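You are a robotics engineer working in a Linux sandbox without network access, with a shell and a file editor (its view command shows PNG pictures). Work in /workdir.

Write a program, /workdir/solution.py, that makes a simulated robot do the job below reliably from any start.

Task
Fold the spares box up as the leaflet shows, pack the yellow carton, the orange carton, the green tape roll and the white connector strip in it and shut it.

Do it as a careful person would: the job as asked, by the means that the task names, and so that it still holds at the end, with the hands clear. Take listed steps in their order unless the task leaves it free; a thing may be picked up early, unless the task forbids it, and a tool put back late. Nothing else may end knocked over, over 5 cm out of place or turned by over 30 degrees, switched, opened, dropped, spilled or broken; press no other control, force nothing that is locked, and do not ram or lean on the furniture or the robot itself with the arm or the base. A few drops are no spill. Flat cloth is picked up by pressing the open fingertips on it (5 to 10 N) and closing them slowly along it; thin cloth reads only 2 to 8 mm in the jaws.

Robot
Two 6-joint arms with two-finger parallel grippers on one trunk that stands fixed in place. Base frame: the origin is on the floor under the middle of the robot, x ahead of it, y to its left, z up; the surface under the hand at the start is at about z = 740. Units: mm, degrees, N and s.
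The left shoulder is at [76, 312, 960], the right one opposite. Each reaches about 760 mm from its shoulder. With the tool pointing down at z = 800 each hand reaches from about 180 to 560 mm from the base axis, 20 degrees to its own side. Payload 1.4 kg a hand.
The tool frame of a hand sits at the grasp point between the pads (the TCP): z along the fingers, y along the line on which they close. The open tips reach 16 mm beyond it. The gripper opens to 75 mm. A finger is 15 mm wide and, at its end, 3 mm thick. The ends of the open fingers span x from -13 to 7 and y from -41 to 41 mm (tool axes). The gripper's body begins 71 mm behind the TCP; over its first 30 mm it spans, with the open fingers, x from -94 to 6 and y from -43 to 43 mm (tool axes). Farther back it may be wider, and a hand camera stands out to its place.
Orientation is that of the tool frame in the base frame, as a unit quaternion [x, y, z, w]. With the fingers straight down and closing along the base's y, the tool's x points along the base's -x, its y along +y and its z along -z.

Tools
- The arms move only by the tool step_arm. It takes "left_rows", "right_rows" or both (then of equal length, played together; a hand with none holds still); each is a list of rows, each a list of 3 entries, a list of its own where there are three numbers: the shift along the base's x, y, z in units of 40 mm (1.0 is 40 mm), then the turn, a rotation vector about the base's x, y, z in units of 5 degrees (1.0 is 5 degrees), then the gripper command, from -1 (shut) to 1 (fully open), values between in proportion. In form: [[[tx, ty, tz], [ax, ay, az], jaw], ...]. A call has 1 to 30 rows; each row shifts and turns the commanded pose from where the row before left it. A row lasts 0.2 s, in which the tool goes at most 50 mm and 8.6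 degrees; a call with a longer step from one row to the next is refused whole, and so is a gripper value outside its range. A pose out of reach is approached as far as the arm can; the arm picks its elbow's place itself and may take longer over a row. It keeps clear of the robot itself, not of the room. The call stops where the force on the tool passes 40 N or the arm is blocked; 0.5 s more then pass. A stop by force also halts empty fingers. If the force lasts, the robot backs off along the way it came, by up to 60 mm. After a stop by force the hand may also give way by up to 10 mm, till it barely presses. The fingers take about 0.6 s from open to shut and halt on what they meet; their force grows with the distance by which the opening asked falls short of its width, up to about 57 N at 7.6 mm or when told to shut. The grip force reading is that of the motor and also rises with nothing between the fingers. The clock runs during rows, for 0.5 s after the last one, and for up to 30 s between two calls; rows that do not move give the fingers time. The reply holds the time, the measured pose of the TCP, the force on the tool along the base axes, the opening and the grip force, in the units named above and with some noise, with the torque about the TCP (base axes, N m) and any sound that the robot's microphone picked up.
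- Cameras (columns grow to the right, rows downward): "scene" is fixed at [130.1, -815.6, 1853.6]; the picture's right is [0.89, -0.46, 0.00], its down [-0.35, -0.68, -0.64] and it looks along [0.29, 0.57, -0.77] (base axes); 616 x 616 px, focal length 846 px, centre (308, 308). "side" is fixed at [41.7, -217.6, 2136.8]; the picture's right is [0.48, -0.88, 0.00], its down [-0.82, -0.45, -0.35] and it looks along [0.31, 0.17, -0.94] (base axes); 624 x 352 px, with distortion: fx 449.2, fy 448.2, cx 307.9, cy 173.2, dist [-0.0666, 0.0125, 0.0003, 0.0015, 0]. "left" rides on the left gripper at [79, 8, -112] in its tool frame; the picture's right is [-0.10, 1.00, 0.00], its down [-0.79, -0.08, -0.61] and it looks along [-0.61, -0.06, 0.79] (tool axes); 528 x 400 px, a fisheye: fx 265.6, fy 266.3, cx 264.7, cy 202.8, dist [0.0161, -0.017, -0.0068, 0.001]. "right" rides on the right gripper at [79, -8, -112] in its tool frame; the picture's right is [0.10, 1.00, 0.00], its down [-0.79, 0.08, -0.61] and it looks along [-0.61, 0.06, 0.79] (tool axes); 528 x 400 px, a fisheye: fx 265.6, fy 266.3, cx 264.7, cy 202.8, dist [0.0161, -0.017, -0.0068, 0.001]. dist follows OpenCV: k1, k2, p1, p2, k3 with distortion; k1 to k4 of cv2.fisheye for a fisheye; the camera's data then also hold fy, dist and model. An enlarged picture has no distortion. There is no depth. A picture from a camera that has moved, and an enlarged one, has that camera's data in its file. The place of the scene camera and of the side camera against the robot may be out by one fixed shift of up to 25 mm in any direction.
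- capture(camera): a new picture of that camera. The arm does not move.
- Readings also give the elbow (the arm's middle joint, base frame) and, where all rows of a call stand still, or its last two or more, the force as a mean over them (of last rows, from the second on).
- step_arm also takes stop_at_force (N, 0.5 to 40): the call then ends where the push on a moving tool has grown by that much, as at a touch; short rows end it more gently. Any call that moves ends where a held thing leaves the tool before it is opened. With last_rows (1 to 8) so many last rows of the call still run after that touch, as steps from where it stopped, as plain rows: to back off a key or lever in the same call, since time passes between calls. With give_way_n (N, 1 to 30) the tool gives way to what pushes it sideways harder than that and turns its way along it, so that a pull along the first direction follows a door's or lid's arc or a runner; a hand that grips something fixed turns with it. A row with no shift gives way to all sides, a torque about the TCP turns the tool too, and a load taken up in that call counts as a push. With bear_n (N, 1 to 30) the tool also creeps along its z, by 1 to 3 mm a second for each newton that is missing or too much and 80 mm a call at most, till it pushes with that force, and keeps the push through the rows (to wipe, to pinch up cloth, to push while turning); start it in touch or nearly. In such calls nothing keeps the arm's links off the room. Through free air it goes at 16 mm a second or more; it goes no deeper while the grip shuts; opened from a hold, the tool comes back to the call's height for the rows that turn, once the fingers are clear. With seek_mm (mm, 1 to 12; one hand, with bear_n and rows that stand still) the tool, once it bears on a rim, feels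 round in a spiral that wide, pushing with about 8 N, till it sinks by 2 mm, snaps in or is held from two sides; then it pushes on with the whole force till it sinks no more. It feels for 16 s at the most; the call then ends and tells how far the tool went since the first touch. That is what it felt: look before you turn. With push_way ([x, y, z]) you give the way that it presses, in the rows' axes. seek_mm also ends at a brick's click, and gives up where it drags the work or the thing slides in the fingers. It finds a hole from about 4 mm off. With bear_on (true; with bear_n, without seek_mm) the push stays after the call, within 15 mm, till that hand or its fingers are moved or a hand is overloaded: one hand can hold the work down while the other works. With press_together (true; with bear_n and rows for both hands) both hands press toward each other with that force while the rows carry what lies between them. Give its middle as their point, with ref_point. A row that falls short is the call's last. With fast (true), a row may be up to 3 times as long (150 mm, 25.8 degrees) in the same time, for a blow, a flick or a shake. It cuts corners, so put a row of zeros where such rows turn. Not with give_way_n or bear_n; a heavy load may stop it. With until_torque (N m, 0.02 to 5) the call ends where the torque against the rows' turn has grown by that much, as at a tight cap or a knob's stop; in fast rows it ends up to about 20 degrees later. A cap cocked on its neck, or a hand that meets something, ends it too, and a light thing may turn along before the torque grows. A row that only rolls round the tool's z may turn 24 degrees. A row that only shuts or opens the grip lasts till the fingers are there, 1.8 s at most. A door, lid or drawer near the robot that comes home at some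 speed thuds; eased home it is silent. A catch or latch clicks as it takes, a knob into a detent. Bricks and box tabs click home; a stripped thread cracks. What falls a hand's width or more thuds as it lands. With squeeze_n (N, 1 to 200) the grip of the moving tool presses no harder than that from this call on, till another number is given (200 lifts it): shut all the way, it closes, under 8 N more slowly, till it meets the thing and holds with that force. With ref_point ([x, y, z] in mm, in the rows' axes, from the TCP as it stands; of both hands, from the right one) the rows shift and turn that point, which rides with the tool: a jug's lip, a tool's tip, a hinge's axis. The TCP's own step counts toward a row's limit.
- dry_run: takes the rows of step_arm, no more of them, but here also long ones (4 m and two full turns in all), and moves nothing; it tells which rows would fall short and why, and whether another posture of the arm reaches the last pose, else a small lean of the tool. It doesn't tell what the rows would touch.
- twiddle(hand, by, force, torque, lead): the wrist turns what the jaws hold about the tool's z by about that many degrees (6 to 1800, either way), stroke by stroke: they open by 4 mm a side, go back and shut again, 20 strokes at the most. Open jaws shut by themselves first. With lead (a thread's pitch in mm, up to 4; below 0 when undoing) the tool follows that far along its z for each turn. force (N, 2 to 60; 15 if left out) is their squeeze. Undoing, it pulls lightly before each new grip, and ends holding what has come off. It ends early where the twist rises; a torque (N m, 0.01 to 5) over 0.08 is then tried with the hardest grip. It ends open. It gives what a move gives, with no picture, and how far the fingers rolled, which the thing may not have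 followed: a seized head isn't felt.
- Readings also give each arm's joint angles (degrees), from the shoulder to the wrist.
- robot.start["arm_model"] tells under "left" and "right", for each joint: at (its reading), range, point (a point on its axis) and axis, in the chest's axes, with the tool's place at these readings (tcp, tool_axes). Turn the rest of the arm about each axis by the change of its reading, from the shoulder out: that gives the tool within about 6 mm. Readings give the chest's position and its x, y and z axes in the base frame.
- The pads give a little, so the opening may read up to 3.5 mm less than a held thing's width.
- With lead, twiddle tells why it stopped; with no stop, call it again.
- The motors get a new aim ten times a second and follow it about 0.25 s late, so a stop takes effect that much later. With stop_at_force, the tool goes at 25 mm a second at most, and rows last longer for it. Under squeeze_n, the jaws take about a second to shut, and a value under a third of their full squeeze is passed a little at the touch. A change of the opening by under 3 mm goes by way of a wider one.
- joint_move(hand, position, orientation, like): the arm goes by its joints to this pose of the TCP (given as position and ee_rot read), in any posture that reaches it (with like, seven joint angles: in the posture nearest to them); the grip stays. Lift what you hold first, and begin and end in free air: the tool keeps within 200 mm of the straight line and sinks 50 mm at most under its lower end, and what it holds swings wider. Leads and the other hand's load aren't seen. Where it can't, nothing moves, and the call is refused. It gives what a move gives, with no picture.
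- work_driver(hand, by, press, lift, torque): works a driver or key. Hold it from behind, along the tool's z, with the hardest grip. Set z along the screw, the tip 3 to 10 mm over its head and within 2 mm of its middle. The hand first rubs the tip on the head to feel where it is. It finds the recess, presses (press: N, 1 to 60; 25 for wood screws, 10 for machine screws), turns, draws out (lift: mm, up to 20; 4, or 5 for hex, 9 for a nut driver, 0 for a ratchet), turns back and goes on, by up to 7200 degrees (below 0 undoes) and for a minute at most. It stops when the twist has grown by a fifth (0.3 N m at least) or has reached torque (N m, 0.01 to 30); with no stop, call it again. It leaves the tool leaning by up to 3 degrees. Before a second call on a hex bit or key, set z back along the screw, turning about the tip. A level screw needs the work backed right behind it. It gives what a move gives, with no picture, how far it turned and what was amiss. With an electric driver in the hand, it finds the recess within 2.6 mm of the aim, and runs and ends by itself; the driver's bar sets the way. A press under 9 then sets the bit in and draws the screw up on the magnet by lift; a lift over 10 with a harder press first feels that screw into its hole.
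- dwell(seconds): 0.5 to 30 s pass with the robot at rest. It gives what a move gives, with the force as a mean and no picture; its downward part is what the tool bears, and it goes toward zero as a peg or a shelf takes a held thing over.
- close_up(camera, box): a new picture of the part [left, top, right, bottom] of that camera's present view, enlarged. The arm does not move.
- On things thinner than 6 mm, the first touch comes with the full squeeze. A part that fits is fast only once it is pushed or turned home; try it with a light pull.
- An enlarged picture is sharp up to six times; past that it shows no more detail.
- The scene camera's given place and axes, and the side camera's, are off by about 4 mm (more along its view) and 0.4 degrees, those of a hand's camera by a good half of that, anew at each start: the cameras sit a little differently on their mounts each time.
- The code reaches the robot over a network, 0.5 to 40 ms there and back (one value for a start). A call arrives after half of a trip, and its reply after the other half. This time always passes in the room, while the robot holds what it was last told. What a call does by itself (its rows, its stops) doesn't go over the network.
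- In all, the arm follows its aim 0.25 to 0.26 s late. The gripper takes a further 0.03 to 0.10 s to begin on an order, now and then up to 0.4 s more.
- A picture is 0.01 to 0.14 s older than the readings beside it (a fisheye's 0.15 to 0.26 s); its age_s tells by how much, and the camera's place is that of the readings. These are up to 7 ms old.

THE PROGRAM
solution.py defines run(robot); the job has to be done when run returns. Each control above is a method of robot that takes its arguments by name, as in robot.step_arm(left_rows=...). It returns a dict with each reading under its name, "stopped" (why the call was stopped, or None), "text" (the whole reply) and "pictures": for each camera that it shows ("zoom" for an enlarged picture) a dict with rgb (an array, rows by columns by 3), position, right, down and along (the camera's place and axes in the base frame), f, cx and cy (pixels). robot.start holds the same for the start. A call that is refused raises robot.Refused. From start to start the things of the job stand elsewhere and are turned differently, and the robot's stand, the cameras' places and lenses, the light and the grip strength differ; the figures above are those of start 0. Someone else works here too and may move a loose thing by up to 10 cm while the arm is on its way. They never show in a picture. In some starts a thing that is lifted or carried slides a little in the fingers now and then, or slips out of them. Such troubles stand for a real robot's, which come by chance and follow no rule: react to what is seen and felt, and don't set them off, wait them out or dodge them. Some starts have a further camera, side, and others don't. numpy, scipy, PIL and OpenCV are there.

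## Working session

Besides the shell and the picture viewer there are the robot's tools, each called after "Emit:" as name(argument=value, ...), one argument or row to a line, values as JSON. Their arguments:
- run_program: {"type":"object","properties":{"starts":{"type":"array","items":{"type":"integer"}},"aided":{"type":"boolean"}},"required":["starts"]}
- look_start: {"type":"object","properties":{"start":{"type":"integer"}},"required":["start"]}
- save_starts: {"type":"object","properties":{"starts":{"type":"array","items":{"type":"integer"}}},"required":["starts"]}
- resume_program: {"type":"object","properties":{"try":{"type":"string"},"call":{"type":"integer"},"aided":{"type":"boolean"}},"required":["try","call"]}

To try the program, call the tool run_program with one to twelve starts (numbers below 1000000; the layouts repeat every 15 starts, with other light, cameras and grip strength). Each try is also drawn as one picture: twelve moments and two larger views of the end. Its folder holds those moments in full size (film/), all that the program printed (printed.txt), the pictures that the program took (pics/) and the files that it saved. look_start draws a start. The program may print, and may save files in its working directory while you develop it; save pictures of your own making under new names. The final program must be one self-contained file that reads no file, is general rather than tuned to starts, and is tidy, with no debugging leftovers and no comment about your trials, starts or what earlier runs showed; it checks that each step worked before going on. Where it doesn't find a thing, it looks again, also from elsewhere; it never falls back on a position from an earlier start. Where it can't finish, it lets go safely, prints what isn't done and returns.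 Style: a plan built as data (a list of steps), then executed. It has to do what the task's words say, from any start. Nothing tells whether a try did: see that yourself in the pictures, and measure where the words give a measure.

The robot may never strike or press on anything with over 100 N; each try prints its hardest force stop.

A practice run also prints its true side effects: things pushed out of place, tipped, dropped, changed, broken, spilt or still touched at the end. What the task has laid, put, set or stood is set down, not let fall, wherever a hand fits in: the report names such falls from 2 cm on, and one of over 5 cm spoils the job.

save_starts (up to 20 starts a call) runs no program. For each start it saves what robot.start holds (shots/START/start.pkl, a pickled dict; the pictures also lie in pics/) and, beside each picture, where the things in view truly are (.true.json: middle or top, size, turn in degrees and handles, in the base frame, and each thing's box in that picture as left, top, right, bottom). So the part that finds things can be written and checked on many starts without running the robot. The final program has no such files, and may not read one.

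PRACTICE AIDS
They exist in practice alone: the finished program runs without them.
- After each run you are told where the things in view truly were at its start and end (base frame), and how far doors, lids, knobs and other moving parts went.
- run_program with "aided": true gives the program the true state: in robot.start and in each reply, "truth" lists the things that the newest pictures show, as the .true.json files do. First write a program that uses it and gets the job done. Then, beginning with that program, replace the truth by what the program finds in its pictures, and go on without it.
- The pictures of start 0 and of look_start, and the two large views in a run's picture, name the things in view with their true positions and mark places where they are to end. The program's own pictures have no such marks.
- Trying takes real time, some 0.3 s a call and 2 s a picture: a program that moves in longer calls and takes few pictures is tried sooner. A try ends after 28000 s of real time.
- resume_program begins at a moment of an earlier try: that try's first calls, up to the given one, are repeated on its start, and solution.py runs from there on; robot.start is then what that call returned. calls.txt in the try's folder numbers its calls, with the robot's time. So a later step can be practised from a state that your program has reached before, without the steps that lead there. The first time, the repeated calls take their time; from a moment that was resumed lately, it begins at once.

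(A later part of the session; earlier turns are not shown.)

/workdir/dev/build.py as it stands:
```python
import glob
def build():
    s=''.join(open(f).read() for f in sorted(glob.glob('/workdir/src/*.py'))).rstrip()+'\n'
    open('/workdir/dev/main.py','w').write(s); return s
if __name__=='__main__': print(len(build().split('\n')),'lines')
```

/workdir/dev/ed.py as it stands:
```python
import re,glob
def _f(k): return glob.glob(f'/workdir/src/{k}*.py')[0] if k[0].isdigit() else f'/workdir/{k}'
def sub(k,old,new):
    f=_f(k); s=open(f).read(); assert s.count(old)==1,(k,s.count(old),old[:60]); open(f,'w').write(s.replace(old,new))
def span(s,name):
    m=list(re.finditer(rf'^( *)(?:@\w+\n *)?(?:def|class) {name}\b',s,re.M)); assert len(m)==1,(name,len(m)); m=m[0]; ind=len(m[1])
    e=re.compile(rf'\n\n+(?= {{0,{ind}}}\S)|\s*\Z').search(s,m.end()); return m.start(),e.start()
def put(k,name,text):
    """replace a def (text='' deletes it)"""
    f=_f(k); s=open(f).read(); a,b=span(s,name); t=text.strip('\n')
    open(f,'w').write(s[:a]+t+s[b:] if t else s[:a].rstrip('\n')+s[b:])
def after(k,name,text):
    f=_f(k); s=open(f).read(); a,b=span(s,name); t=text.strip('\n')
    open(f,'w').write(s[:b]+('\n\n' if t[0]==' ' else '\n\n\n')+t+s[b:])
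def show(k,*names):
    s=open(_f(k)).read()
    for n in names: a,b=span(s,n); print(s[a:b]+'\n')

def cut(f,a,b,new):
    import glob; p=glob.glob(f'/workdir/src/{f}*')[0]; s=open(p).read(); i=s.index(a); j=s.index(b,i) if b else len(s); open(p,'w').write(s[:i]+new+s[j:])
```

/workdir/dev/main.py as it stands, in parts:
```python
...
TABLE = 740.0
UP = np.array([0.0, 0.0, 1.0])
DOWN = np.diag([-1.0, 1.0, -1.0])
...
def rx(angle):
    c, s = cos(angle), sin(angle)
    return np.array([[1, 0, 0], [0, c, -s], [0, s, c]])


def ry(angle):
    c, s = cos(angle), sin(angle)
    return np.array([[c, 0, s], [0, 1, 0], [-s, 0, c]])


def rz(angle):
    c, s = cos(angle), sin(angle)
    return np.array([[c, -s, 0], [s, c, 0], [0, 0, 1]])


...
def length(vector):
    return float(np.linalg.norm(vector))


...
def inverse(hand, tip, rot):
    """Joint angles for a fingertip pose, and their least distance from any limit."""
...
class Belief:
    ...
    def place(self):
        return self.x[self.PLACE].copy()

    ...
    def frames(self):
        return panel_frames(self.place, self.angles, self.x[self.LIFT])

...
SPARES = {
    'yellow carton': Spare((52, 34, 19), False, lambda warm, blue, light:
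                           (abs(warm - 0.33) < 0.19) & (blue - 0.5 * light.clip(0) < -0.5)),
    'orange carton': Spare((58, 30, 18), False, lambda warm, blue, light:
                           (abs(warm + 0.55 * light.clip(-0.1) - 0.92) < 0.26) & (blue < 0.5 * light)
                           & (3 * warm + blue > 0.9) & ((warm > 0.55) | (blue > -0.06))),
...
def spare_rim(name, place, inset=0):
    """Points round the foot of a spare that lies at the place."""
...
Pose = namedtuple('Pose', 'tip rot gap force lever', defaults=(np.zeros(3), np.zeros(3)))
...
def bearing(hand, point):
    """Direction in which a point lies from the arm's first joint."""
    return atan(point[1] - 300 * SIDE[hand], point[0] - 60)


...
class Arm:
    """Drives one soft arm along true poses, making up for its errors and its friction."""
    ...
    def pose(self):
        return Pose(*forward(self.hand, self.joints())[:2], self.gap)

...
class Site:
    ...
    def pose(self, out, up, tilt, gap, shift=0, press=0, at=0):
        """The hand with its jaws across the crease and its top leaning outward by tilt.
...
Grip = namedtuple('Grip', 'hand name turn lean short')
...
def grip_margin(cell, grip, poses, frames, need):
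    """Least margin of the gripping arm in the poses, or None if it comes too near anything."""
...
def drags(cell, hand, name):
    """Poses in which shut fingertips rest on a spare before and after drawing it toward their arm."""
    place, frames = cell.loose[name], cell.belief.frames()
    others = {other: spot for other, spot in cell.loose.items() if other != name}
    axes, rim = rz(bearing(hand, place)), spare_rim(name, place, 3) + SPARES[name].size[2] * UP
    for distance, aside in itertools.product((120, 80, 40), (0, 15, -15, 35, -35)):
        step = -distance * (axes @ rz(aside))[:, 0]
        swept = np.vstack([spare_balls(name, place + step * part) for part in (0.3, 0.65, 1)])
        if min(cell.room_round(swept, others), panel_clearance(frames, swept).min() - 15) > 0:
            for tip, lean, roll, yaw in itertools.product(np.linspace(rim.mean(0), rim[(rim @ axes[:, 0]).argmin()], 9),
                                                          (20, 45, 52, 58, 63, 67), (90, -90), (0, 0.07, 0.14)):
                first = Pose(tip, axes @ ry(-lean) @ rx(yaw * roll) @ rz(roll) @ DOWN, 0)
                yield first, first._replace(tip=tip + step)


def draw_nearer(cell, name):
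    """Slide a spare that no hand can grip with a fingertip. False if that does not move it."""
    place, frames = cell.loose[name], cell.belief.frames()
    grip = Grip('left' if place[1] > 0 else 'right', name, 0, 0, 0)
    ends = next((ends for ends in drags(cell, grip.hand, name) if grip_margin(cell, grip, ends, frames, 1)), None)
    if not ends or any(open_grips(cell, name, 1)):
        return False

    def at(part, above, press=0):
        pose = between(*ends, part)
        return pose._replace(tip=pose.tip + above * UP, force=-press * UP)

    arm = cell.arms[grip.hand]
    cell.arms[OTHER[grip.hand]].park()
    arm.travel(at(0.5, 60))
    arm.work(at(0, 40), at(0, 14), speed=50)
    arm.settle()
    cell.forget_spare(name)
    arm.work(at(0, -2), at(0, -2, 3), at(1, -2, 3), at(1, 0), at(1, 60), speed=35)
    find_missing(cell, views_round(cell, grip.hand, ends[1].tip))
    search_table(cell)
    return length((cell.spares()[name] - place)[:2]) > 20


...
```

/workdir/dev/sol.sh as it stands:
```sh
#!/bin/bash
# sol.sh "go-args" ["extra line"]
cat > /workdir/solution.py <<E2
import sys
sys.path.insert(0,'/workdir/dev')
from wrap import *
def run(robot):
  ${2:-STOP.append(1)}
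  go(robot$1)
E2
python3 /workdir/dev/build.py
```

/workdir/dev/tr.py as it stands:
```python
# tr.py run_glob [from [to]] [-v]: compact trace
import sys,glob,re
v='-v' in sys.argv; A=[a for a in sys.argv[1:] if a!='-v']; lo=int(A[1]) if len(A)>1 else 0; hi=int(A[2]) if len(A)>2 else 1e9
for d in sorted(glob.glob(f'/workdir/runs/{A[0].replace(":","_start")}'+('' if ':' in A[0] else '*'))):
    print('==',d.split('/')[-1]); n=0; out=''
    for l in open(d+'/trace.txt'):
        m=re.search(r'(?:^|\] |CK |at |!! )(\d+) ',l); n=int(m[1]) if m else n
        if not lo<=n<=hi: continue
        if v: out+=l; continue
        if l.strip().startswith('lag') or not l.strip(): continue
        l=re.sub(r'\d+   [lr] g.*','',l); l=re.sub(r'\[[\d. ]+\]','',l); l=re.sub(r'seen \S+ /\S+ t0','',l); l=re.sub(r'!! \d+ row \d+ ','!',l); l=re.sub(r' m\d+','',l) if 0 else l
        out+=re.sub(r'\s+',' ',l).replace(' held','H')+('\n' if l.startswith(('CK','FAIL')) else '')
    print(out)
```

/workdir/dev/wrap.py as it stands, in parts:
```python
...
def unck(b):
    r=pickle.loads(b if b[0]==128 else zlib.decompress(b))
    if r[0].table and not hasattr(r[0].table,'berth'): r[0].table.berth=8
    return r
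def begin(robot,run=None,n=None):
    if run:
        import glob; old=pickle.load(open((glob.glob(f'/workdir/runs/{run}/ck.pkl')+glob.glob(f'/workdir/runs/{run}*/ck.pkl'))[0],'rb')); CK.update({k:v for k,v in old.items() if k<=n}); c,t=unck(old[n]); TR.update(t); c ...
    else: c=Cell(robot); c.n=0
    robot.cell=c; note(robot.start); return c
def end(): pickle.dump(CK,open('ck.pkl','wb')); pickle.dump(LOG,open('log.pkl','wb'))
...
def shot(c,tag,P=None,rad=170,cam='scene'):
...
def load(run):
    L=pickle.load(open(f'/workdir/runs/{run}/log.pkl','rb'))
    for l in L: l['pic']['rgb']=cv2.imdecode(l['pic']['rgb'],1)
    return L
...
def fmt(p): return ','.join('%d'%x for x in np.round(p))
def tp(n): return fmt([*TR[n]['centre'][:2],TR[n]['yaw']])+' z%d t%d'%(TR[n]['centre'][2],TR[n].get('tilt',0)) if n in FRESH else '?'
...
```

Emit:
resume_program(
  try="128_start239",
  call=572,
  aided=true,
)

```text
start 239: the program ran to its end; ended at 1941 s after 173 calls; force stops 2, the hardest at 40 N; side effects: none; picture: runs/129_start239/film.png
truly, at the start (base frame, mm): spares box middle [443.0, -263.0, 741.0], turned -14.0 degrees; yellow carton middle [357.0, 113.0, 749.0], turned 131.0 degrees; spares box inside top [443.0, -261.0, 743.0], turned -14.0 degrees; orange carton middle [723.0, 91.0, 749.0], turned -16.0 degrees; green tape roll middle [465.0, 114.0, 749.0], turned 155.0 degrees; white connector strip middle [542.0, 188.0, 748.0], turned -163.0 degrees; spares box left side middle [335.0, -236.0, 741.0], turned to 0.0 degrees (shut 90.0, open 0.0); spares box left back ear middle [361.0, -134.0, 741.0], turned to 0.0 degrees (shut 90.0, open 0.0); spares box back wall middle [468.0, -160.0, 741.0], turned to -0.0 degrees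 (shut 90.0, open 0.0); spares box left front ear middle [309.0, -341.0, 741.0], turned to -0.0 degrees (shut 90.0, open 0.0); rusty burr middle [355.0, 425.0, 755.0], turned -90.0 degrees; spares box left lid wing middle [396.0, -36.0, 741.0], turned to 0.0 degrees (shut 90.0, open 0.0); brass thumb nut middle [355.0, 515.0, 747.0], turned -90.0 degrees; spares box front wall middle [417.0, -366.0, 741.0], turned to -0.0 degrees (shut 90.0, open 0.0); spares box lid middle [492.0, -63.0, 741.0], turned to 0.0 degrees (shut 90.0, open 0.0); spares box wall top middle [410.0, -392.0, 741.0], turned to -0.0 degrees (shut 90.0, open 0.0)
truly, at the end (base frame, mm): spares box middle [435.0, -260.0, 741.0], turned 9.0 degrees; yellow carton middle [401.0, -296.0, 752.0], turned -171.0 degrees; spares box inside top [434.0, -258.0, 743.0], turned 9.0 degrees; orange carton middle [805.0, 61.0, 749.0], turned -16.0 degrees; green tape roll middle [474.0, -279.0, 752.0], turned 52.0 degrees; white connector strip middle [378.0, -234.0, 751.0], turned -82.0 degrees; spares box left side middle [349.0, -272.0, 766.0], turned to 89.5 degrees (shut 90.0, open 0.0); spares box left front ear middle [389.0, -346.0, 766.0], turned to 89.6 degrees (shut 90.0, open 0.0); spares box wall top middle [446.0, -337.0, 789.0], turned to 93.3 degrees (shut 90.0, open 0.0); rusty burr middle [355.0, 425.0, 755.0], turned -90.0 degrees; new burr middle [400.0, 355.0, 755.0], turned -90.0 degrees; spares box inner wall middle [446.0, -333.0, 765.0], turned to 85.9 degrees (shut 90.0, open 0.0); spares box front wall middle [447.0, -340.0, 766.0], turned to 89.4 degrees (shut 90.0, open 0.0); spares box left back ear middle [364.0, -192.0, 766.0], turned to 91.0 degrees (shut 90.0, open 0.0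); spares box right front ear middle [503.0, -329.0, 766.0], turned to 89.6 degrees (shut 90.0, open 0.0); brass thumb nut middle [355.0, 515.0, 747.0], turned -90.0 degrees
truly, parts that move: spares box left side turns from 90 (shut) to 0 (open) degrees: 0 at the start, -0.2 to 140.2 on the way, 89.5 at the end; spares box left back ear turns from 90 (shut) to 0 (open) degrees: 0 at the start, -8.7 to 154.2 on the way, 91 at the end; spares box back wall turns from 90 (shut) to 0 (open) degrees: -0 at the start, -0.5 to 5.6 on the way, 0 at the end; spares box left front ear turns from 90 (shut) to 0 (open) degrees: -0 at the start, -8.4 to 139.3 on the way, 89.6 at the end; spares box left lid wing turns from 90 (shut) to 0 (open) degrees: 0 at the start, 0 to 155.6 on the way, 92.8 at the end; spares box front wall turns from 90 (shut) to 0 (open) degrees: -0 at the start, -0.2 to 91.4 on the way, 89.4 at the end; spares box lid turns from 90 (shut) to 0 (open) degrees: 0 at the start, -0.3 to 0.7 on the way, -0 at the end; spares box wall top turns from 90 (shut) to 0 (open) degrees: -0 at the start, -3.5 to 96.5 on the way, 93.3 at the end
[r pick yello t0 l0 s0] 583 True gap 33.5 0,0,0 / 376,95,131 z805 t0 -> box -32,-31,0 591 409,-298,8 / 401,-296,-171 z752 t0 
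[r pick green t0 l34 s0] 605 True gap 48.1 0,0,0 / 458,105,155 z804 t1 -> box 35,-25,300 613 473,-283,308 / 474,-279,52 z752 t0 
[l pick white t0 l24 s0] 624 True gap 19.1 0,0,0 / 540,191,-159 z812 t1 -> table 350,105,60 630 350,105,60 / 344,111,-119 z748 t0 
[r pick white t0 l24 s0] 642 True gap 19.6 0,0,0 / 341,97,-119 z806 t1 -> box -48,38,90 650 384,-230,98 / 378,-234,-82 z751 t0 
[l pick orang t0 l46 s16] 666 False gap 50.1 0,0,0 / 805,60,-17 z749 t0    NOFIT 668 [0. 0.]
   NOFIT 677 [0. 0.]
[drag orang] 677 False 794,59,162 / 805,60,-17 z749 t0

FAILED at 677 no hand can take the orange carton
683 seen 434,-264,8 /435,-260,9 t0 lf=59/? [207.5 253.1]
   NOFIT 693 [0. 0.]
[drag orang] 693 False 796,58,163 / 805,60,-17 z749 t0

FAILED at 693 no hand can take the orange carton
699 seen 434,-264,8 /435,-260,9 t0 lf=59/? [205.  250.3]
   !! 706 row 8 (left): force 40 N  
      lag l 0,-6,14,-3,-1,-1 mm -27,-1,-21 q 15,91,36,-14,94,91 g0/0
   NOFIT 709 [0. 0.]
[drag orang] 709 False 796,58,163 / 805,59,-17 z749 t0

FAILED at 709 no hand can take the orange carton
715 seen 434,-263,8 /435,-260,9 t0 lf=59/? [190.  250.6]
   NOFIT 726 [0. 0.]
[drag orang] 726 False 794,60,161 / 805,60,-17 z749 t0

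FAILED at 726 no hand can take the orange carton
732 seen 435,-264,8 /435,-260,9 t0 lf=59/? [194.  253.8]
   NOFIT 741 [0. 0.]
[drag orang] 741 False 797,59,164 / 805,61,-16 z749 t0

FAILED at 741 no hand can take the orange carton
UNDONE 9 no hand can take the orange carton
```

```bash
cd /workdir/dev; cat > /workdir/solution.py <<'EOF'
import sys
sys.path.insert(0,'/workdir/dev')
from wrap import *
def run(robot):
    c=begin(robot,'129_start239',668); arm=c.arms['left']; w=Arm.work
    def work(s,*poses,**k):
        for i,p in enumerate(poses):
            w(s,p,**k); b=rz(bearing('left',p.tip))
            print(c.n,'goal r,z',fmt([length(p.tip[:2]-(60,300)),p.tip[2]]),'lag',fmt((s.pose().tip-p.tip)@b),'q',fmt(s.motors),'F',fmt(c.F['left']@b))
            if len(poses)>3 and i in(1,2) or len(poses)==2 and i==0: shot(c,'d',np.array([790,65,750.]),70,'left'); print(tp('orange carton'))
    Arm.work=work
    try: main.draw_nearer(c,'orange carton')
    finally: end()
EOF
```

```text
(no output)
```

Emit:
resume_program(
  try="129_start239",
  call=668,
  aided=true,
)

```text
start 239: the program ran to its end; ended at 1620 s after 19 calls; force stops 0; side effects: none; picture: runs/130_start239/film.png
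truly, at the start (base frame, mm): spares box middle [443.0, -263.0, 741.0], turned -14.0 degrees; yellow carton middle [357.0, 113.0, 749.0], turned 131.0 degrees; spares box inside top [443.0, -261.0, 743.0], turned -14.0 degrees; orange carton middle [723.0, 91.0, 749.0], turned -16.0 degrees; green tape roll middle [465.0, 114.0, 749.0], turned 155.0 degrees; white connector strip middle [542.0, 188.0, 748.0], turned -163.0 degrees; spares box left side middle [335.0, -236.0, 741.0], turned to 0.0 degrees (shut 90.0, open 0.0); spares box left back ear middle [361.0, -134.0, 741.0], turned to 0.0 degrees (shut 90.0, open 0.0); spares box back wall middle [468.0, -160.0, 741.0], turned to -0.0 degrees (shut 90.0, open 0.0); spares box left front ear middle [309.0, -341.0, 741.0], turned to -0.0 degrees (shut 90.0, open 0.0); rusty burr middle [355.0, 425.0, 755.0], turned -90.0 degrees; spares box left lid wing middle [396.0, -36.0, 741.0], turned to 0.0 degrees (shut 90.0, open 0.0); brass thumb nut middle [355.0, 515.0, 747.0], turned -90.0 degrees; spares box front wall middle [417.0, -366.0, 741.0], turned to -0.0 degrees (shut 90.0, open 0.0); spares box lid middle [492.0, -63.0, 741.0], turned to 0.0 degrees (shut 90.0, open 0.0); spares box wall top middle [410.0, -392.0, 741.0], turned to -0.0 degrees (shut 90.0, open 0.0)
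truly, at the end (base frame, mm): spares box middle [435.0, -261.0, 741.0], turned 9.0 degrees; yellow carton middle [403.0, -298.0, 752.0], turned -171.0 degrees; spares box inside top [435.0, -259.0, 743.0], turned 9.0 degrees; orange carton middle [805.0, 60.0, 749.0], turned -17.0 degrees; green tape roll middle [475.0, -279.0, 752.0], turned 52.0 degrees; white connector strip middle [378.0, -233.0, 751.0], turned -82.0 degrees; spares box left side middle [349.0, -274.0, 766.0], turned to 89.6 degrees (shut 90.0, open 0.0); spares box wall top middle [447.0, -338.0, 789.0], turned to 93.3 degrees (shut 90.0, open 0.0); spares box inner wall middle [446.0, -335.0, 765.0], turned to 85.9 degrees (shut 90.0, open 0.0); spares box front wall middle [447.0, -342.0, 766.0], turned to 89.4 degrees (shut 90.0, open 0.0); spares box left back ear middle [364.0, -193.0, 766.0], turned to 91.0 degrees (shut 90.0, open 0.0); spares box right lid wing middle [484.0, -42.0, 760.0], turned to 91.9 degrees (shut 90.0, open 0.0); box leaflet middle [770.0, -184.0, 873.0], turned -89.0 degrees; scrap tray middle [540.0, 350.0, 751.0], turned -90.0 degrees; spares box right side middle [521.0, -248.0, 766.0], turned to 89.6 degrees (shut 90.0, open 0.0); spares box back wall middle [419.0, -156.0, 741.0], turned to 0.0 degrees (shut 90.0, open 0.0)
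truly, parts that move: spares box left side turns from 90 (shut) to 0 (open) degrees: 0 at the start, 0 to 89.6 on the way, 89.6 at the end; spares box left back ear turns from 90 (shut) to 0 (open) degrees: 0 at the start, 0 to 91 on the way, 91 at the end; spares box back wall turns from 90 (shut) to 0 (open) degrees: -0 at the start, -0 to -0 on the way, 0 at the end; spares box left front ear turns from 90 (shut) to 0 (open) degrees: -0 at the start, -0 to 89.6 on the way, 89.6 at the end; spares box left lid wing turns from 90 (shut) to 0 (open) degrees: 0 at the start, 0 to 92.8 on the way, 92.8 at the end; spares box front wall turns from 90 (shut) to 0 (open) degrees: -0 at the start, -0 to 89.4 on the way, 89.4 at the end; spares box lid turns from 90 (shut) to 0 (open) degrees: 0 at the start, 0 to 0 on the way, -0 at the end; spares box wall top turns from 90 (shut) to 0 (open) degrees: -0 at the start, -0 to 93.3 on the way, 93.3 at the end
670 goal r,z 760,798 lag 1,5,5 q 15,84,39,-10,95,90 F -18,0,5
805,60,-17 z749 t0
673 goal r,z 760,772 lag -1,4,0 q 15,89,35,-10,95,90 F -14,0,6
677 goal r,z 760,756 lag -1,-1,-2 q 16,93,30,-9,94,90 F -16,0,6
678 goal r,z 760,756 lag -9,-1,-22 q 16,94,31,-8,94,90 F -10,1,6
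805,60,-17 z749 t0
681 goal r,z 640,756 lag -10,2,-23 q 15,67,95,-45,94,87 F 8,-1,-4
805,60,-17 z749 t0
684 goal r,z 640,758 lag -7,2,-14 q 15,66,95,-45,94,88 F 8,0,-7
685 goal r,z 640,818 lag -2,3,-7 q 14,55,98,-40,94,88 F 8,0,-6
   NOFIT 687 [0. 0.]
[drag orang] 687 False 797,59,162 / 805,60,-17 z749 t0
```

```bash
cd /workdir/runs/130_start239; ls *.jpg; python3 - <<'EOF'
import cv2,glob,numpy as np
I=[cv2.resize(cv2.imread(f),(480,480)) for f in sorted(glob.glob('v*_sd.jpg'))]
cv2.imwrite('/workdir/dev/a.png',(255*(np.hstack(I)/255.)**.7).astype('u1'))
EOF
```

```text
v0672_sd.jpg
v0680_sd.jpg
v0683_sd.jpg
v0687_l.jpg
```

View /workdir/dev/a.png

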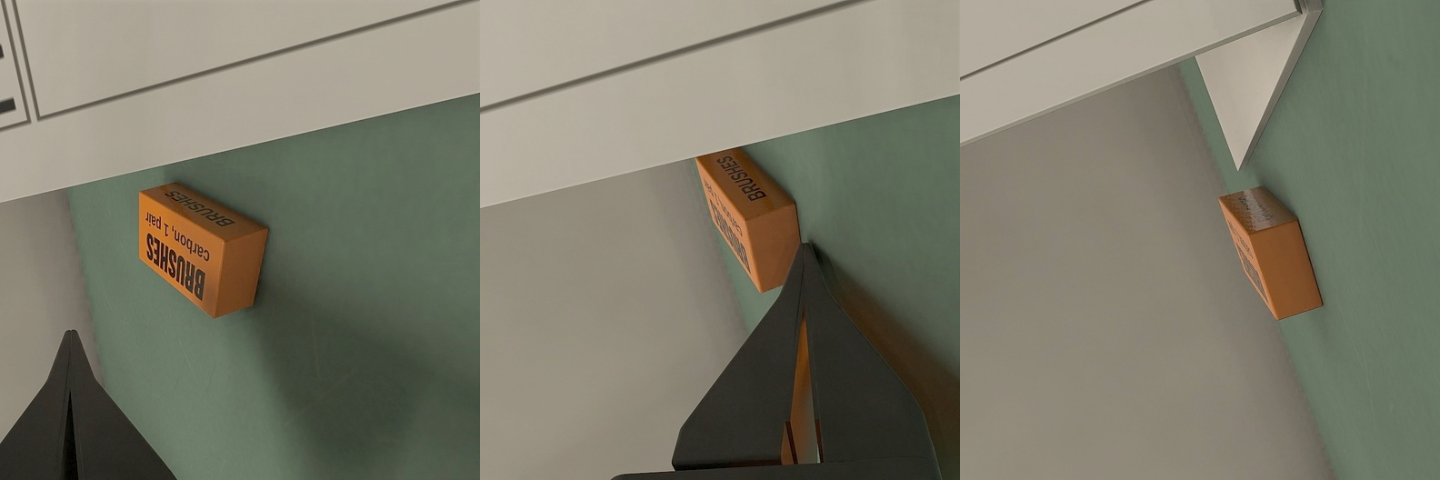

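```bash
cd /workdir/dev; export OMP_NUM_THREADS=1 OPENBLAS_NUM_THREADS=1; python3 - <<'EOF'
from ed import *
sub('75','''    axes, rim = rz(bearing(hand, place)), spare_rim(name, place, 3) + SPARES[name].size[2] * UP
''','''    axes, top = rz(bearing(hand, place)), np.array([*place[:2], TABLE + SPARES[name].size[2]])
''')
sub('75','''            for tip, lean, roll, yaw in itertools.product(np.linspace(rim.mean(0), rim[(rim @ axes[:, 0]).argmin()], 9),
                                                          (20, 45, 52, 58, 63, 67), (90, -90), (0, 0.07, 0.14)):
                first = Pose(tip, axes @ ry(-lean) @ rx(yaw * roll) @ rz(roll) @ DOWN, 0)
                yield first, first._replace(tip=tip + step)
''','''            for short, lean, roll, yaw in itertools.product(range(0, 29, 2), (20, 45, 52, 58, 63, 67, 70),
                                                            (90, -90), (0, 0.05, 0.1, 0.14)):
                first = Pose(top - short * axes[:, 0], axes @ ry(-lean) @ rx(yaw * roll) @ rz(roll) @ DOWN, 0)
                yield first, first._replace(tip=first.tip + step)
''')
EOF
python3 build.py; cat > t.py <<'EOF'
from wrap import *
import os; os.chdir('/tmp')
c,tr=unck(pickle.load(open('/workdir/runs/129_start239/ck.pkl','rb'))[668]); N='orange carton'; g=Grip('left',N,0,0,0); fr=c.belief.frames()
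for b in (8,4,0,-2):
    c.table.berth=b; t=time.time(); e=next((e for e in drags(c,'left',N) if grip_margin(c,g,e,fr,1)),None)
    print(b,round(length(e[0].tip[:2]-(60,300))),inverse('left',*e[0][:2]),time.time()-t)
EOF
python3 t.py; sed -i "s/arm=c.arms\['left'\];/arm=c.arms['left']; c.table.berth=4;/" ../solution.py
```

```text
2233 lines
8 765 (array([ 17. ,  96.1,  27.4, -13.5,  97.6,  89.5]), 1.8173667985388988) 0.01314687728881836
4 767 (array([ 18.2,  97.2,  24.9, -12.1, 102.3,  89.9]), 1.2082529345618696) 0.007775306701660156
0 767 (array([ 18.2,  97.2,  24.9, -12.1, 102.3,  89.9]), 1.2082529345618696) 0.00782012939453125
-2 767 (array([ 18.2,  97.2,  24.9, -12.1, 102.3,  89.9]), 1.2082529345618696) 0.007630109786987305
```

Emit:
resume_program(
  try="129_start239",
  call=668,
  aided=true,
)

```text
start 239: the program ran to its end; ended at 1620 s after 18 calls; force stops 0; side effects: none; picture: runs/131_start239/film.png
truly, at the start (base frame, mm): spares box middle [443.0, -263.0, 741.0], turned -14.0 degrees; yellow carton middle [357.0, 113.0, 749.0], turned 131.0 degrees; spares box inside top [443.0, -261.0, 743.0], turned -14.0 degrees; orange carton middle [723.0, 91.0, 749.0], turned -16.0 degrees; green tape roll middle [465.0, 114.0, 749.0], turned 155.0 degrees; white connector strip middle [542.0, 188.0, 748.0], turned -163.0 degrees; spares box left side middle [335.0, -236.0, 741.0], turned to 0.0 degrees (shut 90.0, open 0.0); spares box left back ear middle [361.0, -134.0, 741.0], turned to 0.0 degrees (shut 90.0, open 0.0); spares box back wall middle [468.0, -160.0, 741.0], turned to -0.0 degrees (shut 90.0, open 0.0); spares box left front ear middle [309.0, -341.0, 741.0], turned to -0.0 degrees (shut 90.0,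 open 0.0); rusty burr middle [355.0, 425.0, 755.0], turned -90.0 degrees; spares box left lid wing middle [396.0, -36.0, 741.0], turned to 0.0 degrees (shut 90.0, open 0.0); brass thumb nut middle [355.0, 515.0, 747.0], turned -90.0 degrees; spares box front wall middle [417.0, -366.0, 741.0], turned to -0.0 degrees (shut 90.0, open 0.0); spares box lid middle [492.0, -63.0, 741.0], turned to 0.0 degrees (shut 90.0, open 0.0); spares box wall top middle [410.0, -392.0, 741.0], turned to -0.0 degrees (shut 90.0, open 0.0)
truly, at the end (base frame, mm): spares box middle [435.0, -261.0, 741.0], turned 9.0 degrees; yellow carton middle [403.0, -298.0, 752.0], turned -171.0 degrees; spares box inside top [435.0, -259.0, 743.0], turned 9.0 degrees; orange carton middle [767.0, 68.0, 749.0], turned -18.0 degrees; green tape roll middle [475.0, -279.0, 752.0], turned 52.0 degrees; white connector strip middle [378.0, -233.0, 751.0], turned -82.0 degrees; spares box left side middle [349.0, -274.0, 766.0], turned to 89.6 degrees (shut 90.0, open 0.0); spares box wall top middle [447.0, -338.0, 789.0], turned to 93.3 degrees (shut 90.0, open 0.0); spares box inner wall middle [446.0, -335.0, 765.0], turned to 85.9 degrees (shut 90.0, open 0.0); spares box front wall middle [447.0, -342.0, 766.0], turned to 89.4 degrees (shut 90.0, open 0.0); spares box left back ear middle [364.0, -193.0, 766.0], turned to 91.0 degrees (shut 90.0, open 0.0); spares box right lid wing middle [484.0, -42.0, 760.0], turned to 91.9 degrees (shut 90.0, open 0.0); box leaflet middle [770.0, -184.0, 873.0], turned -89.0 degrees; spares box right side middle [521.0, -248.0, 766.0], turned to 89.6 degrees (shut 90.0, open 0.0); spares box back wall middle [419.0, -156.0, 741.0], turned to 0.0 degrees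 (shut 90.0, open 0.0); scrap tray middle [540.0, 350.0, 751.0], turned -90.0 degrees
truly, parts that move: spares box left side turns from 90 (shut) to 0 (open) degrees: 0 at the start, 0 to 89.6 on the way, 89.6 at the end; spares box left back ear turns from 90 (shut) to 0 (open) degrees: 0 at the start, 0 to 91 on the way, 91 at the end; spares box back wall turns from 90 (shut) to 0 (open) degrees: -0 at the start, -0 to -0 on the way, 0 at the end; spares box left front ear turns from 90 (shut) to 0 (open) degrees: -0 at the start, -0 to -0 on the way, -0 at the end; spares box left lid wing turns from 90 (shut) to 0 (open) degrees: 0 at the start, 0 to 92.8 on the way, 92.8 at the end; spares box front wall turns from 90 (shut) to 0 (open) degrees: -0 at the start, -0 to 89.4 on the way, 89.4 at the end; spares box lid turns from 90 (shut) to 0 (open) degrees: 0 at the start, 0 to 0 on the way, -0 at the end; spares box wall top turns from 90 (shut) to 0 (open) degrees: -0 at the start, -0 to 93.3 on the way, 93.3 at the end
670 goal r,z 767,798 lag 1,3,6 q 18,86,37,-13,104,91 F -16,1,6
805,60,-17 z749 t0
673 goal r,z 767,772 lag 0,2,3 q 18,92,31,-12,104,91 F -16,0,6
676 goal r,z 767,756 lag 1,0,4 q 18,98,23,-10,103,91 F -11,0,5
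677 goal r,z 767,756 lag -1,-1,-2 q 18,97,24,-11,102,91 F -4,1,7
805,59,-17 z749 t0
680 goal r,z 647,756 lag -6,-2,-18 q 18,68,93,-49,102,92 F 7,0,-3
767,68,-18 z749 t0
683 goal r,z 647,758 lag -6,-2,-15 q 18,68,93,-49,102,92 F 6,0,-7
684 goal r,z 647,818 lag -2,-2,-6 q 18,57,98,-44,102,92 F 7,0,-6
   NOFIT 686 [0. 0.]
[drag orang] 686 True 760,67,162 / 767,68,-18 z749 t0
```

```bash
cd /workdir/dev; ./sol.sh ",'129_start239',668,last=9" "pass"; for s in 230 239; do python3 tr.py 128:$s | awk '/step 6/{f=1;next} f{print} /step 7/{exit}' | cut -c1-700; done; python3 tr.py 128:230 0 200 | cut -c1-600 | head -4; python3 tr.py 128:232 0 150 | cut -c1-600 | head -5; python3 tr.py 128:231 330 420 | cut -c1-600
```

```text
2233 lines
[r slide 437,-257,-2 m20] 338 l=0/? [r llw m76] 356 llw=2/0 [r llw m81] 373 llw=3/0 [r llw m86] 390 llw=2/0 [r llw m81] 407 llw=12/11 [r llw m303] 422 llw=9/10 [r slide 439,-265,0 m20] 430 l=0/? [r llw m102] 447 llw=21/21 [l llw m299] 460 llw=44/44 [r llw m355] 473 llw=67/66 [l llw m457H] 490 llw=80/? [l llw m446H] 506 llw=94/? FAILED at 506 the right lid wing does not stay folded 
512 llw=94/? [r slide 450,-263,12 m20] 519 l=0/? [r rlw m166] 537 rlw=30/32 [r rlw m256] !(right): theH thing left the tool  !(right): theH thing left the tool  !(right): theH thing left the tool  !(right): theH thing left the tool  564 rlw=56/58 [l rlw m449H] 580 rlw=91/? CK 580 step 7 
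[r llw m76] 352 llw=11/12 [r llw m110] 369 llw=21/22 [r llw m301] 379 llw=42/43 [r llw m355] 389 llw=66/66 [r llw m449H] 410 llw=88/88 [r llw m456H] 426 llw=88/89 [r llw m456H] 450 llw=93/93 [r slide 439,-271,9 m20] !! 460 ["right hand out of reach, approached as far as the arm can: row 1 (row 1: the arm can't take that pose from this posture; short by 0.0 mm and 3.0 degrees)"]  464 l=0/? [r rlw m166] 483 rlw=23/22 [r rlw m234] 501 rlw=45/47 [r rlw m398] 513 rlw=79/79 FAILED at 513 the right lid wing does not stay folded 
519 rlw=79/? [l rlw m452H] 538 rlw=91/? CK 538 step 7 
== 128_start230
 NOFIT 25  NOFIT 23  NOFIT 21  NOFIT 19  NOFIT 11  NOFIT 13  NOFIT 4  NOFIT 7  NOFIT 4 26 survey 470,-289,-7 /470,-282,-6 t0 l=0/? {'y': '405,237,87', 'o': '610,127,72', 'g': '322,111,113', 'w': '516,221,35'} CK 26 step 0 
[r ls m96] 42 ls=16/16 [r ls m363] 55 ls=66/66 [r ls m450H] 74 ls=81/80 [r slide 463,-255,-10 m20] 84 l=0/? [r rs m167] 103 rs=27/31 [r rs m248] !(right): the arm was blocked (hand on something outside)  !(right): theH thing left the tool  !(right): the arm was blocked  !(right): the arm was blocked (hand on something outside)  !(right): the arm was blocked (hand on something outside)  !(right): the arm was blocked  FAILED at 128 the right hand met too much force 
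135 rs=54/56 [r rs m450H] 152 rs=79/82 CK 152 step 1 
== 128_start232
 NOFIT 25  NOFIT 23  NOFIT 19  NOFIT 21  NOFIT 11  NOFIT 13  NOFIT 9  NOFIT 4  NOFIT 7  NOFIT 4 26 survey 491,-250,-21 /487,-249,-20 t0 l=0/? {'y': '551,172,166', 'o': '506,290,91', 'g': '352,122,112', 'w': '616,114,162'} CK 26 step 0 
[r rs m163] !(right): the arm was blocked (hand on something outside)  !(right): the arm was blocked (hand on something outside)  !(right): the arm was blocked (hand on something outside)  53 rs=24/7 [r rs m234] !(right): the arm was blocked (hand on something outside)  !(right): the arm was blocked (hand on something outside)  !(right): the arm was blocked (hand on something outside)  !(right): the arm was blocked (hand on something outside)  !(right): the arm was blocked (hand on something outside)  !(right): the arm was blocked (hand on something outside)  FAILED at 79 the right hand met to
88 rs=7/5 [r rs m184] 108 rs=32/35 [r rs m261] 127 rs=62/61 [r rs m450H] 146 rs=85/84 
== 128_start231
[l rlw m259] 347 rlw=63/64 [l rlw m471H] 366 rlw=92/? [r slide 534,-112,25 m20]  NOFIT 380  NOFIT 380 380 l=0/? [l llw m96] 398 llw=15/16 [l llw m363] !(left): force 40 N  413 llw=42/43 
```

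Emit:
resume_program(
  try="129_start239",
  call=668,
  aided=true,
)

```text
start 239: the program ran to its end; ended at 1943 s after 75 calls; force stops 0; side effects: none; picture: runs/132_start239/film.png
truly, at the start (base frame, mm): spares box middle [443.0, -263.0, 741.0], turned -14.0 degrees; yellow carton middle [357.0, 113.0, 749.0], turned 131.0 degrees; spares box inside top [443.0, -261.0, 743.0], turned -14.0 degrees; orange carton middle [723.0, 91.0, 749.0], turned -16.0 degrees; green tape roll middle [465.0, 114.0, 749.0], turned 155.0 degrees; white connector strip middle [542.0, 188.0, 748.0], turned -163.0 degrees; spares box left side middle [335.0, -236.0, 741.0], turned to 0.0 degrees (shut 90.0, open 0.0); spares box left back ear middle [361.0, -134.0, 741.0], turned to 0.0 degrees (shut 90.0, open 0.0); spares box back wall middle [468.0, -160.0, 741.0], turned to -0.0 degrees (shut 90.0, open 0.0); spares box left front ear middle [309.0, -341.0, 741.0], turned to -0.0 degrees (shut 90.0, open 0.0); rusty burr middle [355.0, 425.0, 755.0], turned -90.0 degrees; spares box left lid wing middle [396.0, -36.0, 741.0], turned to 0.0 degrees (shut 90.0, open 0.0); brass thumb nut middle [355.0, 515.0, 747.0], turned -90.0 degrees; spares box front wall middle [417.0, -366.0, 741.0], turned to -0.0 degrees (shut 90.0, open 0.0); spares box lid middle [492.0, -63.0, 741.0], turned to 0.0 degrees (shut 90.0, open 0.0); spares box wall top middle [410.0, -392.0, 741.0], turned to -0.0 degrees (shut 90.0, open 0.0)
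truly, at the end (base frame, mm): spares box middle [435.0, -261.0, 741.0], turned 9.0 degrees; yellow carton middle [403.0, -298.0, 752.0], turned -171.0 degrees; spares box inside top [435.0, -259.0, 743.0], turned 9.0 degrees; orange carton middle [804.0, 60.0, 749.0], turned -17.0 degrees; green tape roll middle [475.0, -279.0, 752.0], turned 52.0 degrees; white connector strip middle [378.0, -233.0, 751.0], turned -82.0 degrees; spares box left side middle [349.0, -274.0, 766.0], turned to 89.6 degrees (shut 90.0, open 0.0); spares box wall top middle [447.0, -338.0, 789.0], turned to 93.3 degrees (shut 90.0, open 0.0); rusty burr middle [355.0, 425.0, 755.0], turned -90.0 degrees; spares box inner wall middle [446.0, -335.0, 765.0], turned to 85.9 degrees (shut 90.0, open 0.0); spares box front wall middle [447.0, -342.0, 766.0], turned to 89.4 degrees (shut 90.0, open 0.0); new burr middle [400.0, 355.0, 755.0], turned -90.0 degrees; spares box left back ear middle [364.0, -193.0, 766.0], turned to 91.0 degrees (shut 90.0, open 0.0); brass thumb nut middle [355.0, 515.0, 747.0], turned -90.0 degrees; spares box right side middle [521.0, -248.0, 766.0], turned to 89.6 degrees (shut 90.0, open 0.0); spares box back wall middle [419.0, -156.0, 741.0], turned to 0.0 degrees (shut 90.0, open 0.0)
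truly, parts that move: spares box left side turns from 90 (shut) to 0 (open) degrees: 0 at the start, 0 to 89.6 on the way, 89.6 at the end; spares box left back ear turns from 90 (shut) to 0 (open) degrees: 0 at the start, 0 to 91 on the way, 91 at the end; spares box back wall turns from 90 (shut) to 0 (open) degrees: -0 at the start, -0 to -0 on the way, 0 at the end; spares box left front ear turns from 90 (shut) to 0 (open) degrees: -0 at the start, -0 to 89.6 on the way, 89.6 at the end; spares box left lid wing turns from 90 (shut) to 0 (open) degrees: 0 at the start, 0 to 92.8 on the way, 92.8 at the end; spares box front wall turns from 90 (shut) to 0 (open) degrees: -0 at the start, -0 to 89.4 on the way, 89.4 at the end; spares box lid turns from 90 (shut) to 0 (open) degrees: 0 at the start, 0 to 0 on the way, -0 at the end; spares box wall top turns from 90 (shut) to 0 (open) degrees: -0 at the start, -0 to 93.3 on the way, 93.3 at the end
   NOFIT 678 [0. 0.]
[drag orang] 678 False 797,58,163 / 805,59,-17 z749 t0

FAILED at 678 no hand can take the orange carton
684 seen 435,-265,8 /435,-261,9 t0 lf=59/? [205.5 249.5]
   NOFIT 694 [0. 0.]
[drag orang] 694 False 793,59,163 / 805,59,-17 z749 t0

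FAILED at 694 no hand can take the orange carton
700 seen 435,-265,8 /435,-261,9 t0 lf=59/? [205.  248.1]
   NOFIT 707 [0. 0.]
[drag orang] 707 False 795,58,163 / 804,60,-17 z749 t0

FAILED at 707 no hand can take the orange carton
713 seen 436,-265,8 /435,-261,9 t0 lf=59/? [207.  249.3]
   NOFIT 723 [0. 0.]
[drag orang] 723 False 794,59,163 / 804,59,-17 z749 t0

FAILED at 723 no hand can take the orange carton
729 seen 435,-265,8 /435,-261,9 t0 lf=59/? [203.5 250.3]
   NOFIT 739 [0. 0.]
[drag orang] 739 False 796,58,163 / 804,60,-17 z749 t0

FAILED at 739 no hand can take the orange carton
UNDONE 9 no hand can take the orange carton
```

```bash
cd /workdir/dev; python3 - <<'EOF'
from ed import *
sub('75','''    arm.work(at(0, -2), at(0, -2, 3), at(1, -2, 3), at(1, 0), at(1, 60), speed=35)
''','''    for poses in ([at(0, -2)], [at(0, -2, 4)] * 3, [at(1, -2, 2)], [at(1, 0), at(1, 60)]):
        arm.work(*poses, speed=30)
''')
EOF
./sol.sh ",'129_start239',668,last=9" "pass"; python3 tr.py 128:232 26 90 -v | cut -c1-330 | head -16; python3 tr.py 128:230 104 130 -v | cut -c1-250 | head -14;  python3 tr.py 128:230 339 425 -v | cut -c1-400; python3 tr.py 128:231 399 414 -v | cut -c1-300
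```

```text
2234 lines
== 128_start232
26 survey 491,-250,-21 /487,-249,-20 t0 l=0/? [178.  313.6]
{'y': '551,172,166', 'o': '506,290,91', 'g': '352,122,112', 'w': '616,114,162'}
CK 26 step 0
[r rs m163]    !! 38 row 8 (right): the arm was blocked (hand on something outside) 
      lag r 1,6,3,15,2,-4 mm -97,0,-102 q -1,46,131,-51,108,99 g36/36
   !! 41 row 2 (right): the arm was blocked (hand on something outside) 
      lag r 0,3,2,14,1,-3 mm -76,0,-80 q -1,45,129,-46,108,100 g37/36
   !! 43 row 2 (right): the arm was blocked (hand on something outside) 
      lag r 0,4,2,10,-1,-3 mm -65,3,-77 q -1,46,130,-50,107,99 g37/36
50   r g51/0N(0,-3,-3) rs0 | g49/14N(-4,-1,-2) rs3 | g49/14N(-7,-2,-4) rs8 | g48/12N(-8,-1,-4) rs16 | g38/0N(-13,-3,-7) rs7 | g36/0N(-7,0,-13) rs7 | g62/0N(1,0,0) rs7
53 seen 490,-247,-22 /483,-247,-21 t0 rs=24/7 [71.5 74.5]
[r rs m234]    !! 65 row 8 (right): the arm was blocked (hand on something outside) 
      lag r 0,5,4,14,0,-4 mm -102,1,-102 q 0,46,131,-51,110,100 g32/32
   !! 67 row 2 (right): the arm was blocked (hand on something outside) 
      lag r 0,1,3,11,-1,-1 mm -61,2,-61 q 0,46,131,-50,109,101 g31/32
== 128_start230
[r rs m248]    !! 115 row 8 (right): the arm was blocked (hand on something outside) 
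      lag r 1,6,3,14,2,-4 mm -95,-6,-104 q 3,46,131,-52,100,99 g34/31
   !! 116 row 2 (right): the held thing left the tool 
      lag r 0,0,0,6,-1,0 mm -18,7,-24 q 3,46,130,-51,99,100 g31/31
   !! 119 row 2 (right): the arm was blocked 
      lag r 1,2,2,14,2,-3 mm -67,-5,-76 q 3,47,130,-52,100,98 g31/31
   !! 122 row 2 (right): the arm was blocked (hand on something outside) 
      lag r 0,3,2,13,-1,-1 mm -65,-4,-74 q 3,46,130,-51,100,99 g31/31
   !! 125 row 2 (right): the arm was blocked (hand on something outside) 
      lag r 0,3,2,13,-1,-1 mm -65,4,-74 q 3,46,130,-51,100,99 g31/31
   !! 128 row 2 (right): the arm was blocked 
      lag r 0,3,3,13,0,-1 mm -77,-4,-81 q 3,46,130,-51,99,99 g31/31
128   r g46/0N(-2,-3,-4) rs37 | g32/5N(-11,-4,-2) rs55 | g32/2N(-15,-4,-6) rs60 | g32/1N(-16,-4,-7) rs67 | g32/0N(-18,-5,-9) rs76
== 128_start230
[r llw m76] 354   r g43/0N(-2,3,1) llw-0 | g30/5N(-3,6,1) llw-0 | g28/0N(1,6,-2) llw0 | g28/0N(2,6,-3) llw0 | g28/0N(3,6,-4) llw0 | g28/0N(3,6,-5) llw0 | g54/0N(7,7,3) llw0
356 seen 448,-258,-3 /447,-251,-2 t0 llw=2/0 [108.  127.8]
[r llw m81] 371   r g44/0N(-3,4,2) llw-0 | g30/6N(-4,6,0) llw-0 | g28/0N(0,7,-3) llw0 | g28/0N(1,7,-3) llw0 | g28/0N(2,8,-4) llw0 | g28/0N(2,7,-5) llw0 | g54/0N(9,9,3) llw0
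373 seen 451,-260,-4 /450,-252,-4 t0 llw=3/0 [109.  123.4]
[r llw m86] 388   r g43/0N(-2,4,2) llw-0 | g30/5N(-3,7,0) llw-0 | g29/0N(1,7,-3) llw0 | g28/0N(2,7,-3) llw0 | g29/0N(3,8,-4) llw0 | g28/0N(3,8,-5) llw0 | g54/0N(8,8,3) llw0
390 seen 455,-262,-5 /453,-254,-5 t0 llw=2/0 [107.  124.4]
[r llw m81] 405   r g44/0N(0,6,-1) llw1 | g39/13N(3,9,-1) llw2 | g38/13N(6,9,-3) llw8 | g38/12N(6,9,-3) llw14 | g37/16N(7,10,-3) llw24 | g36/16N(7,10,-3) llw28 | g55/0N(7,7,2) llw11
407 seen 458,-264,-7 /457,-255,-6 t0 llw=12/11 [107.  127.4]
[r llw m303] 418   r g0/43N(4,9,9) llw10 | g0/43N(3,5,-5) llw10 | g40/0N(3,9,9) llw10
422 seen 459,-265,-8 /458,-257,-8 t0 llw=9/10 [113.5 128.7]

== 128_start231
[l llw m363]    !! 405 row 5 (left): force 40 N  
      lag l 0,2,1,-3,-2,2 mm -10,0,-23 q 60,46,100,27,127,-10 g25/19
409   l g7/8N(-2,3,-3) llw24 | g6/36N(7,1,5) llw80 | g40/0N(-2,2,-3) llw43
413 seen 552,-96,26 /552,-101,24 t0 llw=42/43 [151.5 180.5]
```

Emit:
resume_program(
  try="129_start239",
  call=668,
  aided=true,
)

```text
start 239: the program ran to its end; ended at 1961 s after 90 calls; force stops 1, the hardest at 40 N; side effects: none; picture: runs/133_start239/film.png
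truly, at the start (base frame, mm): spares box middle [443.0, -263.0, 741.0], turned -14.0 degrees; yellow carton middle [357.0, 113.0, 749.0], turned 131.0 degrees; spares box inside top [443.0, -261.0, 743.0], turned -14.0 degrees; orange carton middle [723.0, 91.0, 749.0], turned -16.0 degrees; green tape roll middle [465.0, 114.0, 749.0], turned 155.0 degrees; white connector strip middle [542.0, 188.0, 748.0], turned -163.0 degrees; spares box left side middle [335.0, -236.0, 741.0], turned to 0.0 degrees (shut 90.0, open 0.0); spares box left back ear middle [361.0, -134.0, 741.0], turned to 0.0 degrees (shut 90.0, open 0.0); spares box back wall middle [468.0, -160.0, 741.0], turned to -0.0 degrees (shut 90.0, open 0.0); spares box left front ear middle [309.0, -341.0, 741.0], turned to -0.0 degrees (shut 90.0, open 0.0); rusty burr middle [355.0, 425.0, 755.0], turned -90.0 degrees; spares box left lid wing middle [396.0, -36.0, 741.0], turned to 0.0 degrees (shut 90.0, open 0.0); brass thumb nut middle [355.0, 515.0, 747.0], turned -90.0 degrees; spares box front wall middle [417.0, -366.0, 741.0], turned to -0.0 degrees (shut 90.0, open 0.0); spares box lid middle [492.0, -63.0, 741.0], turned to 0.0 degrees (shut 90.0, open 0.0); spares box wall top middle [410.0, -392.0, 741.0], turned to -0.0 degrees (shut 90.0, open 0.0)
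truly, at the end (base frame, mm): spares box middle [435.0, -261.0, 741.0], turned 9.0 degrees; yellow carton middle [403.0, -298.0, 752.0], turned -171.0 degrees; spares box inside top [435.0, -259.0, 743.0], turned 9.0 degrees; orange carton middle [782.0, 65.0, 749.0], turned -18.0 degrees; green tape roll middle [475.0, -279.0, 752.0], turned 52.0 degrees; white connector strip middle [378.0, -233.0, 751.0], turned -82.0 degrees; spares box left side middle [349.0, -274.0, 766.0], turned to 89.6 degrees (shut 90.0, open 0.0); spares box wall top middle [447.0, -338.0, 789.0], turned to 93.3 degrees (shut 90.0, open 0.0); rusty burr middle [355.0, 425.0, 755.0], turned -90.0 degrees; new burr middle [400.0, 355.0, 755.0], turned -90.0 degrees; spares box inner wall middle [446.0, -335.0, 765.0], turned to 85.9 degrees (shut 90.0, open 0.0); spares box front wall middle [447.0, -342.0, 766.0], turned to 89.4 degrees (shut 90.0, open 0.0); spares box left back ear middle [364.0, -193.0, 766.0], turned to 91.0 degrees (shut 90.0, open 0.0); brass thumb nut middle [355.0, 515.0, 747.0], turned -90.0 degrees; spares box back wall middle [419.0, -156.0, 741.0], turned to 0.0 degrees (shut 90.0, open 0.0); spares box right side middle [521.0, -248.0, 766.0], turned to 89.6 degrees (shut 90.0, open 0.0)
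truly, parts that move: spares box left side turns from 90 (shut) to 0 (open) degrees: 0 at the start, 0 to 89.6 on the way, 89.6 at the end; spares box left back ear turns from 90 (shut) to 0 (open) degrees: 0 at the start, 0 to 91 on the way, 91 at the end; spares box back wall turns from 90 (shut) to 0 (open) degrees: -0 at the start, -0 to -0 on the way, 0 at the end; spares box left front ear turns from 90 (shut) to 0 (open) degrees: -0 at the start, -0 to 89.6 on the way, 89.6 at the end; spares box left lid wing turns from 90 (shut) to 0 (open) degrees: 0 at the start, 0 to 92.8 on the way, 92.8 at the end; spares box front wall turns from 90 (shut) to 0 (open) degrees: -0 at the start, -0 to 89.4 on the way, 89.4 at the end; spares box lid turns from 90 (shut) to 0 (open) degrees: 0 at the start, 0 to 0 on the way, -0 at the end; spares box wall top turns from 90 (shut) to 0 (open) degrees: -0 at the start, -0 to 93.3 on the way, 93.3 at the end
   !! 677 row 4 (left): force 40 N  
      lag l 0,-4,11,-2,-1,-1 mm -24,10,-27 q 17,90,42,-21,98,91 g0/0
   NOFIT 681 [0. 0.]
[drag orang] 681 False 796,58,163 / 804,60,-17 z749 t0

FAILED at 681 no hand can take the orange carton
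687 seen 435,-265,8 /435,-261,9 t0 lf=59/? [203.5 246.3]
   NOFIT 699 [0. 0.]
[drag orang] 699 False 796,59,163 / 804,60,-17 z749 t0

FAILED at 699 no hand can take the orange carton
705 seen 435,-265,8 /435,-261,9 t0 lf=59/? [197.  252.6]
   NOFIT 717 [0. 0.]
[drag orang] 717 False 789,61,163 / 798,61,-17 z749 t0

FAILED at 717 no hand can take the orange carton
723 seen 435,-264,8 /435,-261,9 t0 lf=59/? [193.  250.2]
   NOFIT 735 [0. 0.]
[drag orang] 735 False 784,62,163 / 790,63,-17 z749 t0

FAILED at 735 no hand can take the orange carton
741 seen 435,-265,8 /435,-261,9 t0 lf=59/? [201.5 249.7]
   NOFIT 754 [0. 0.]
[drag orang] 754 False 774,63,162 / 782,65,-18 z749 t0

FAILED at 754 no hand can take the orange carton
UNDONE 9 no hand can take the orange carton
```

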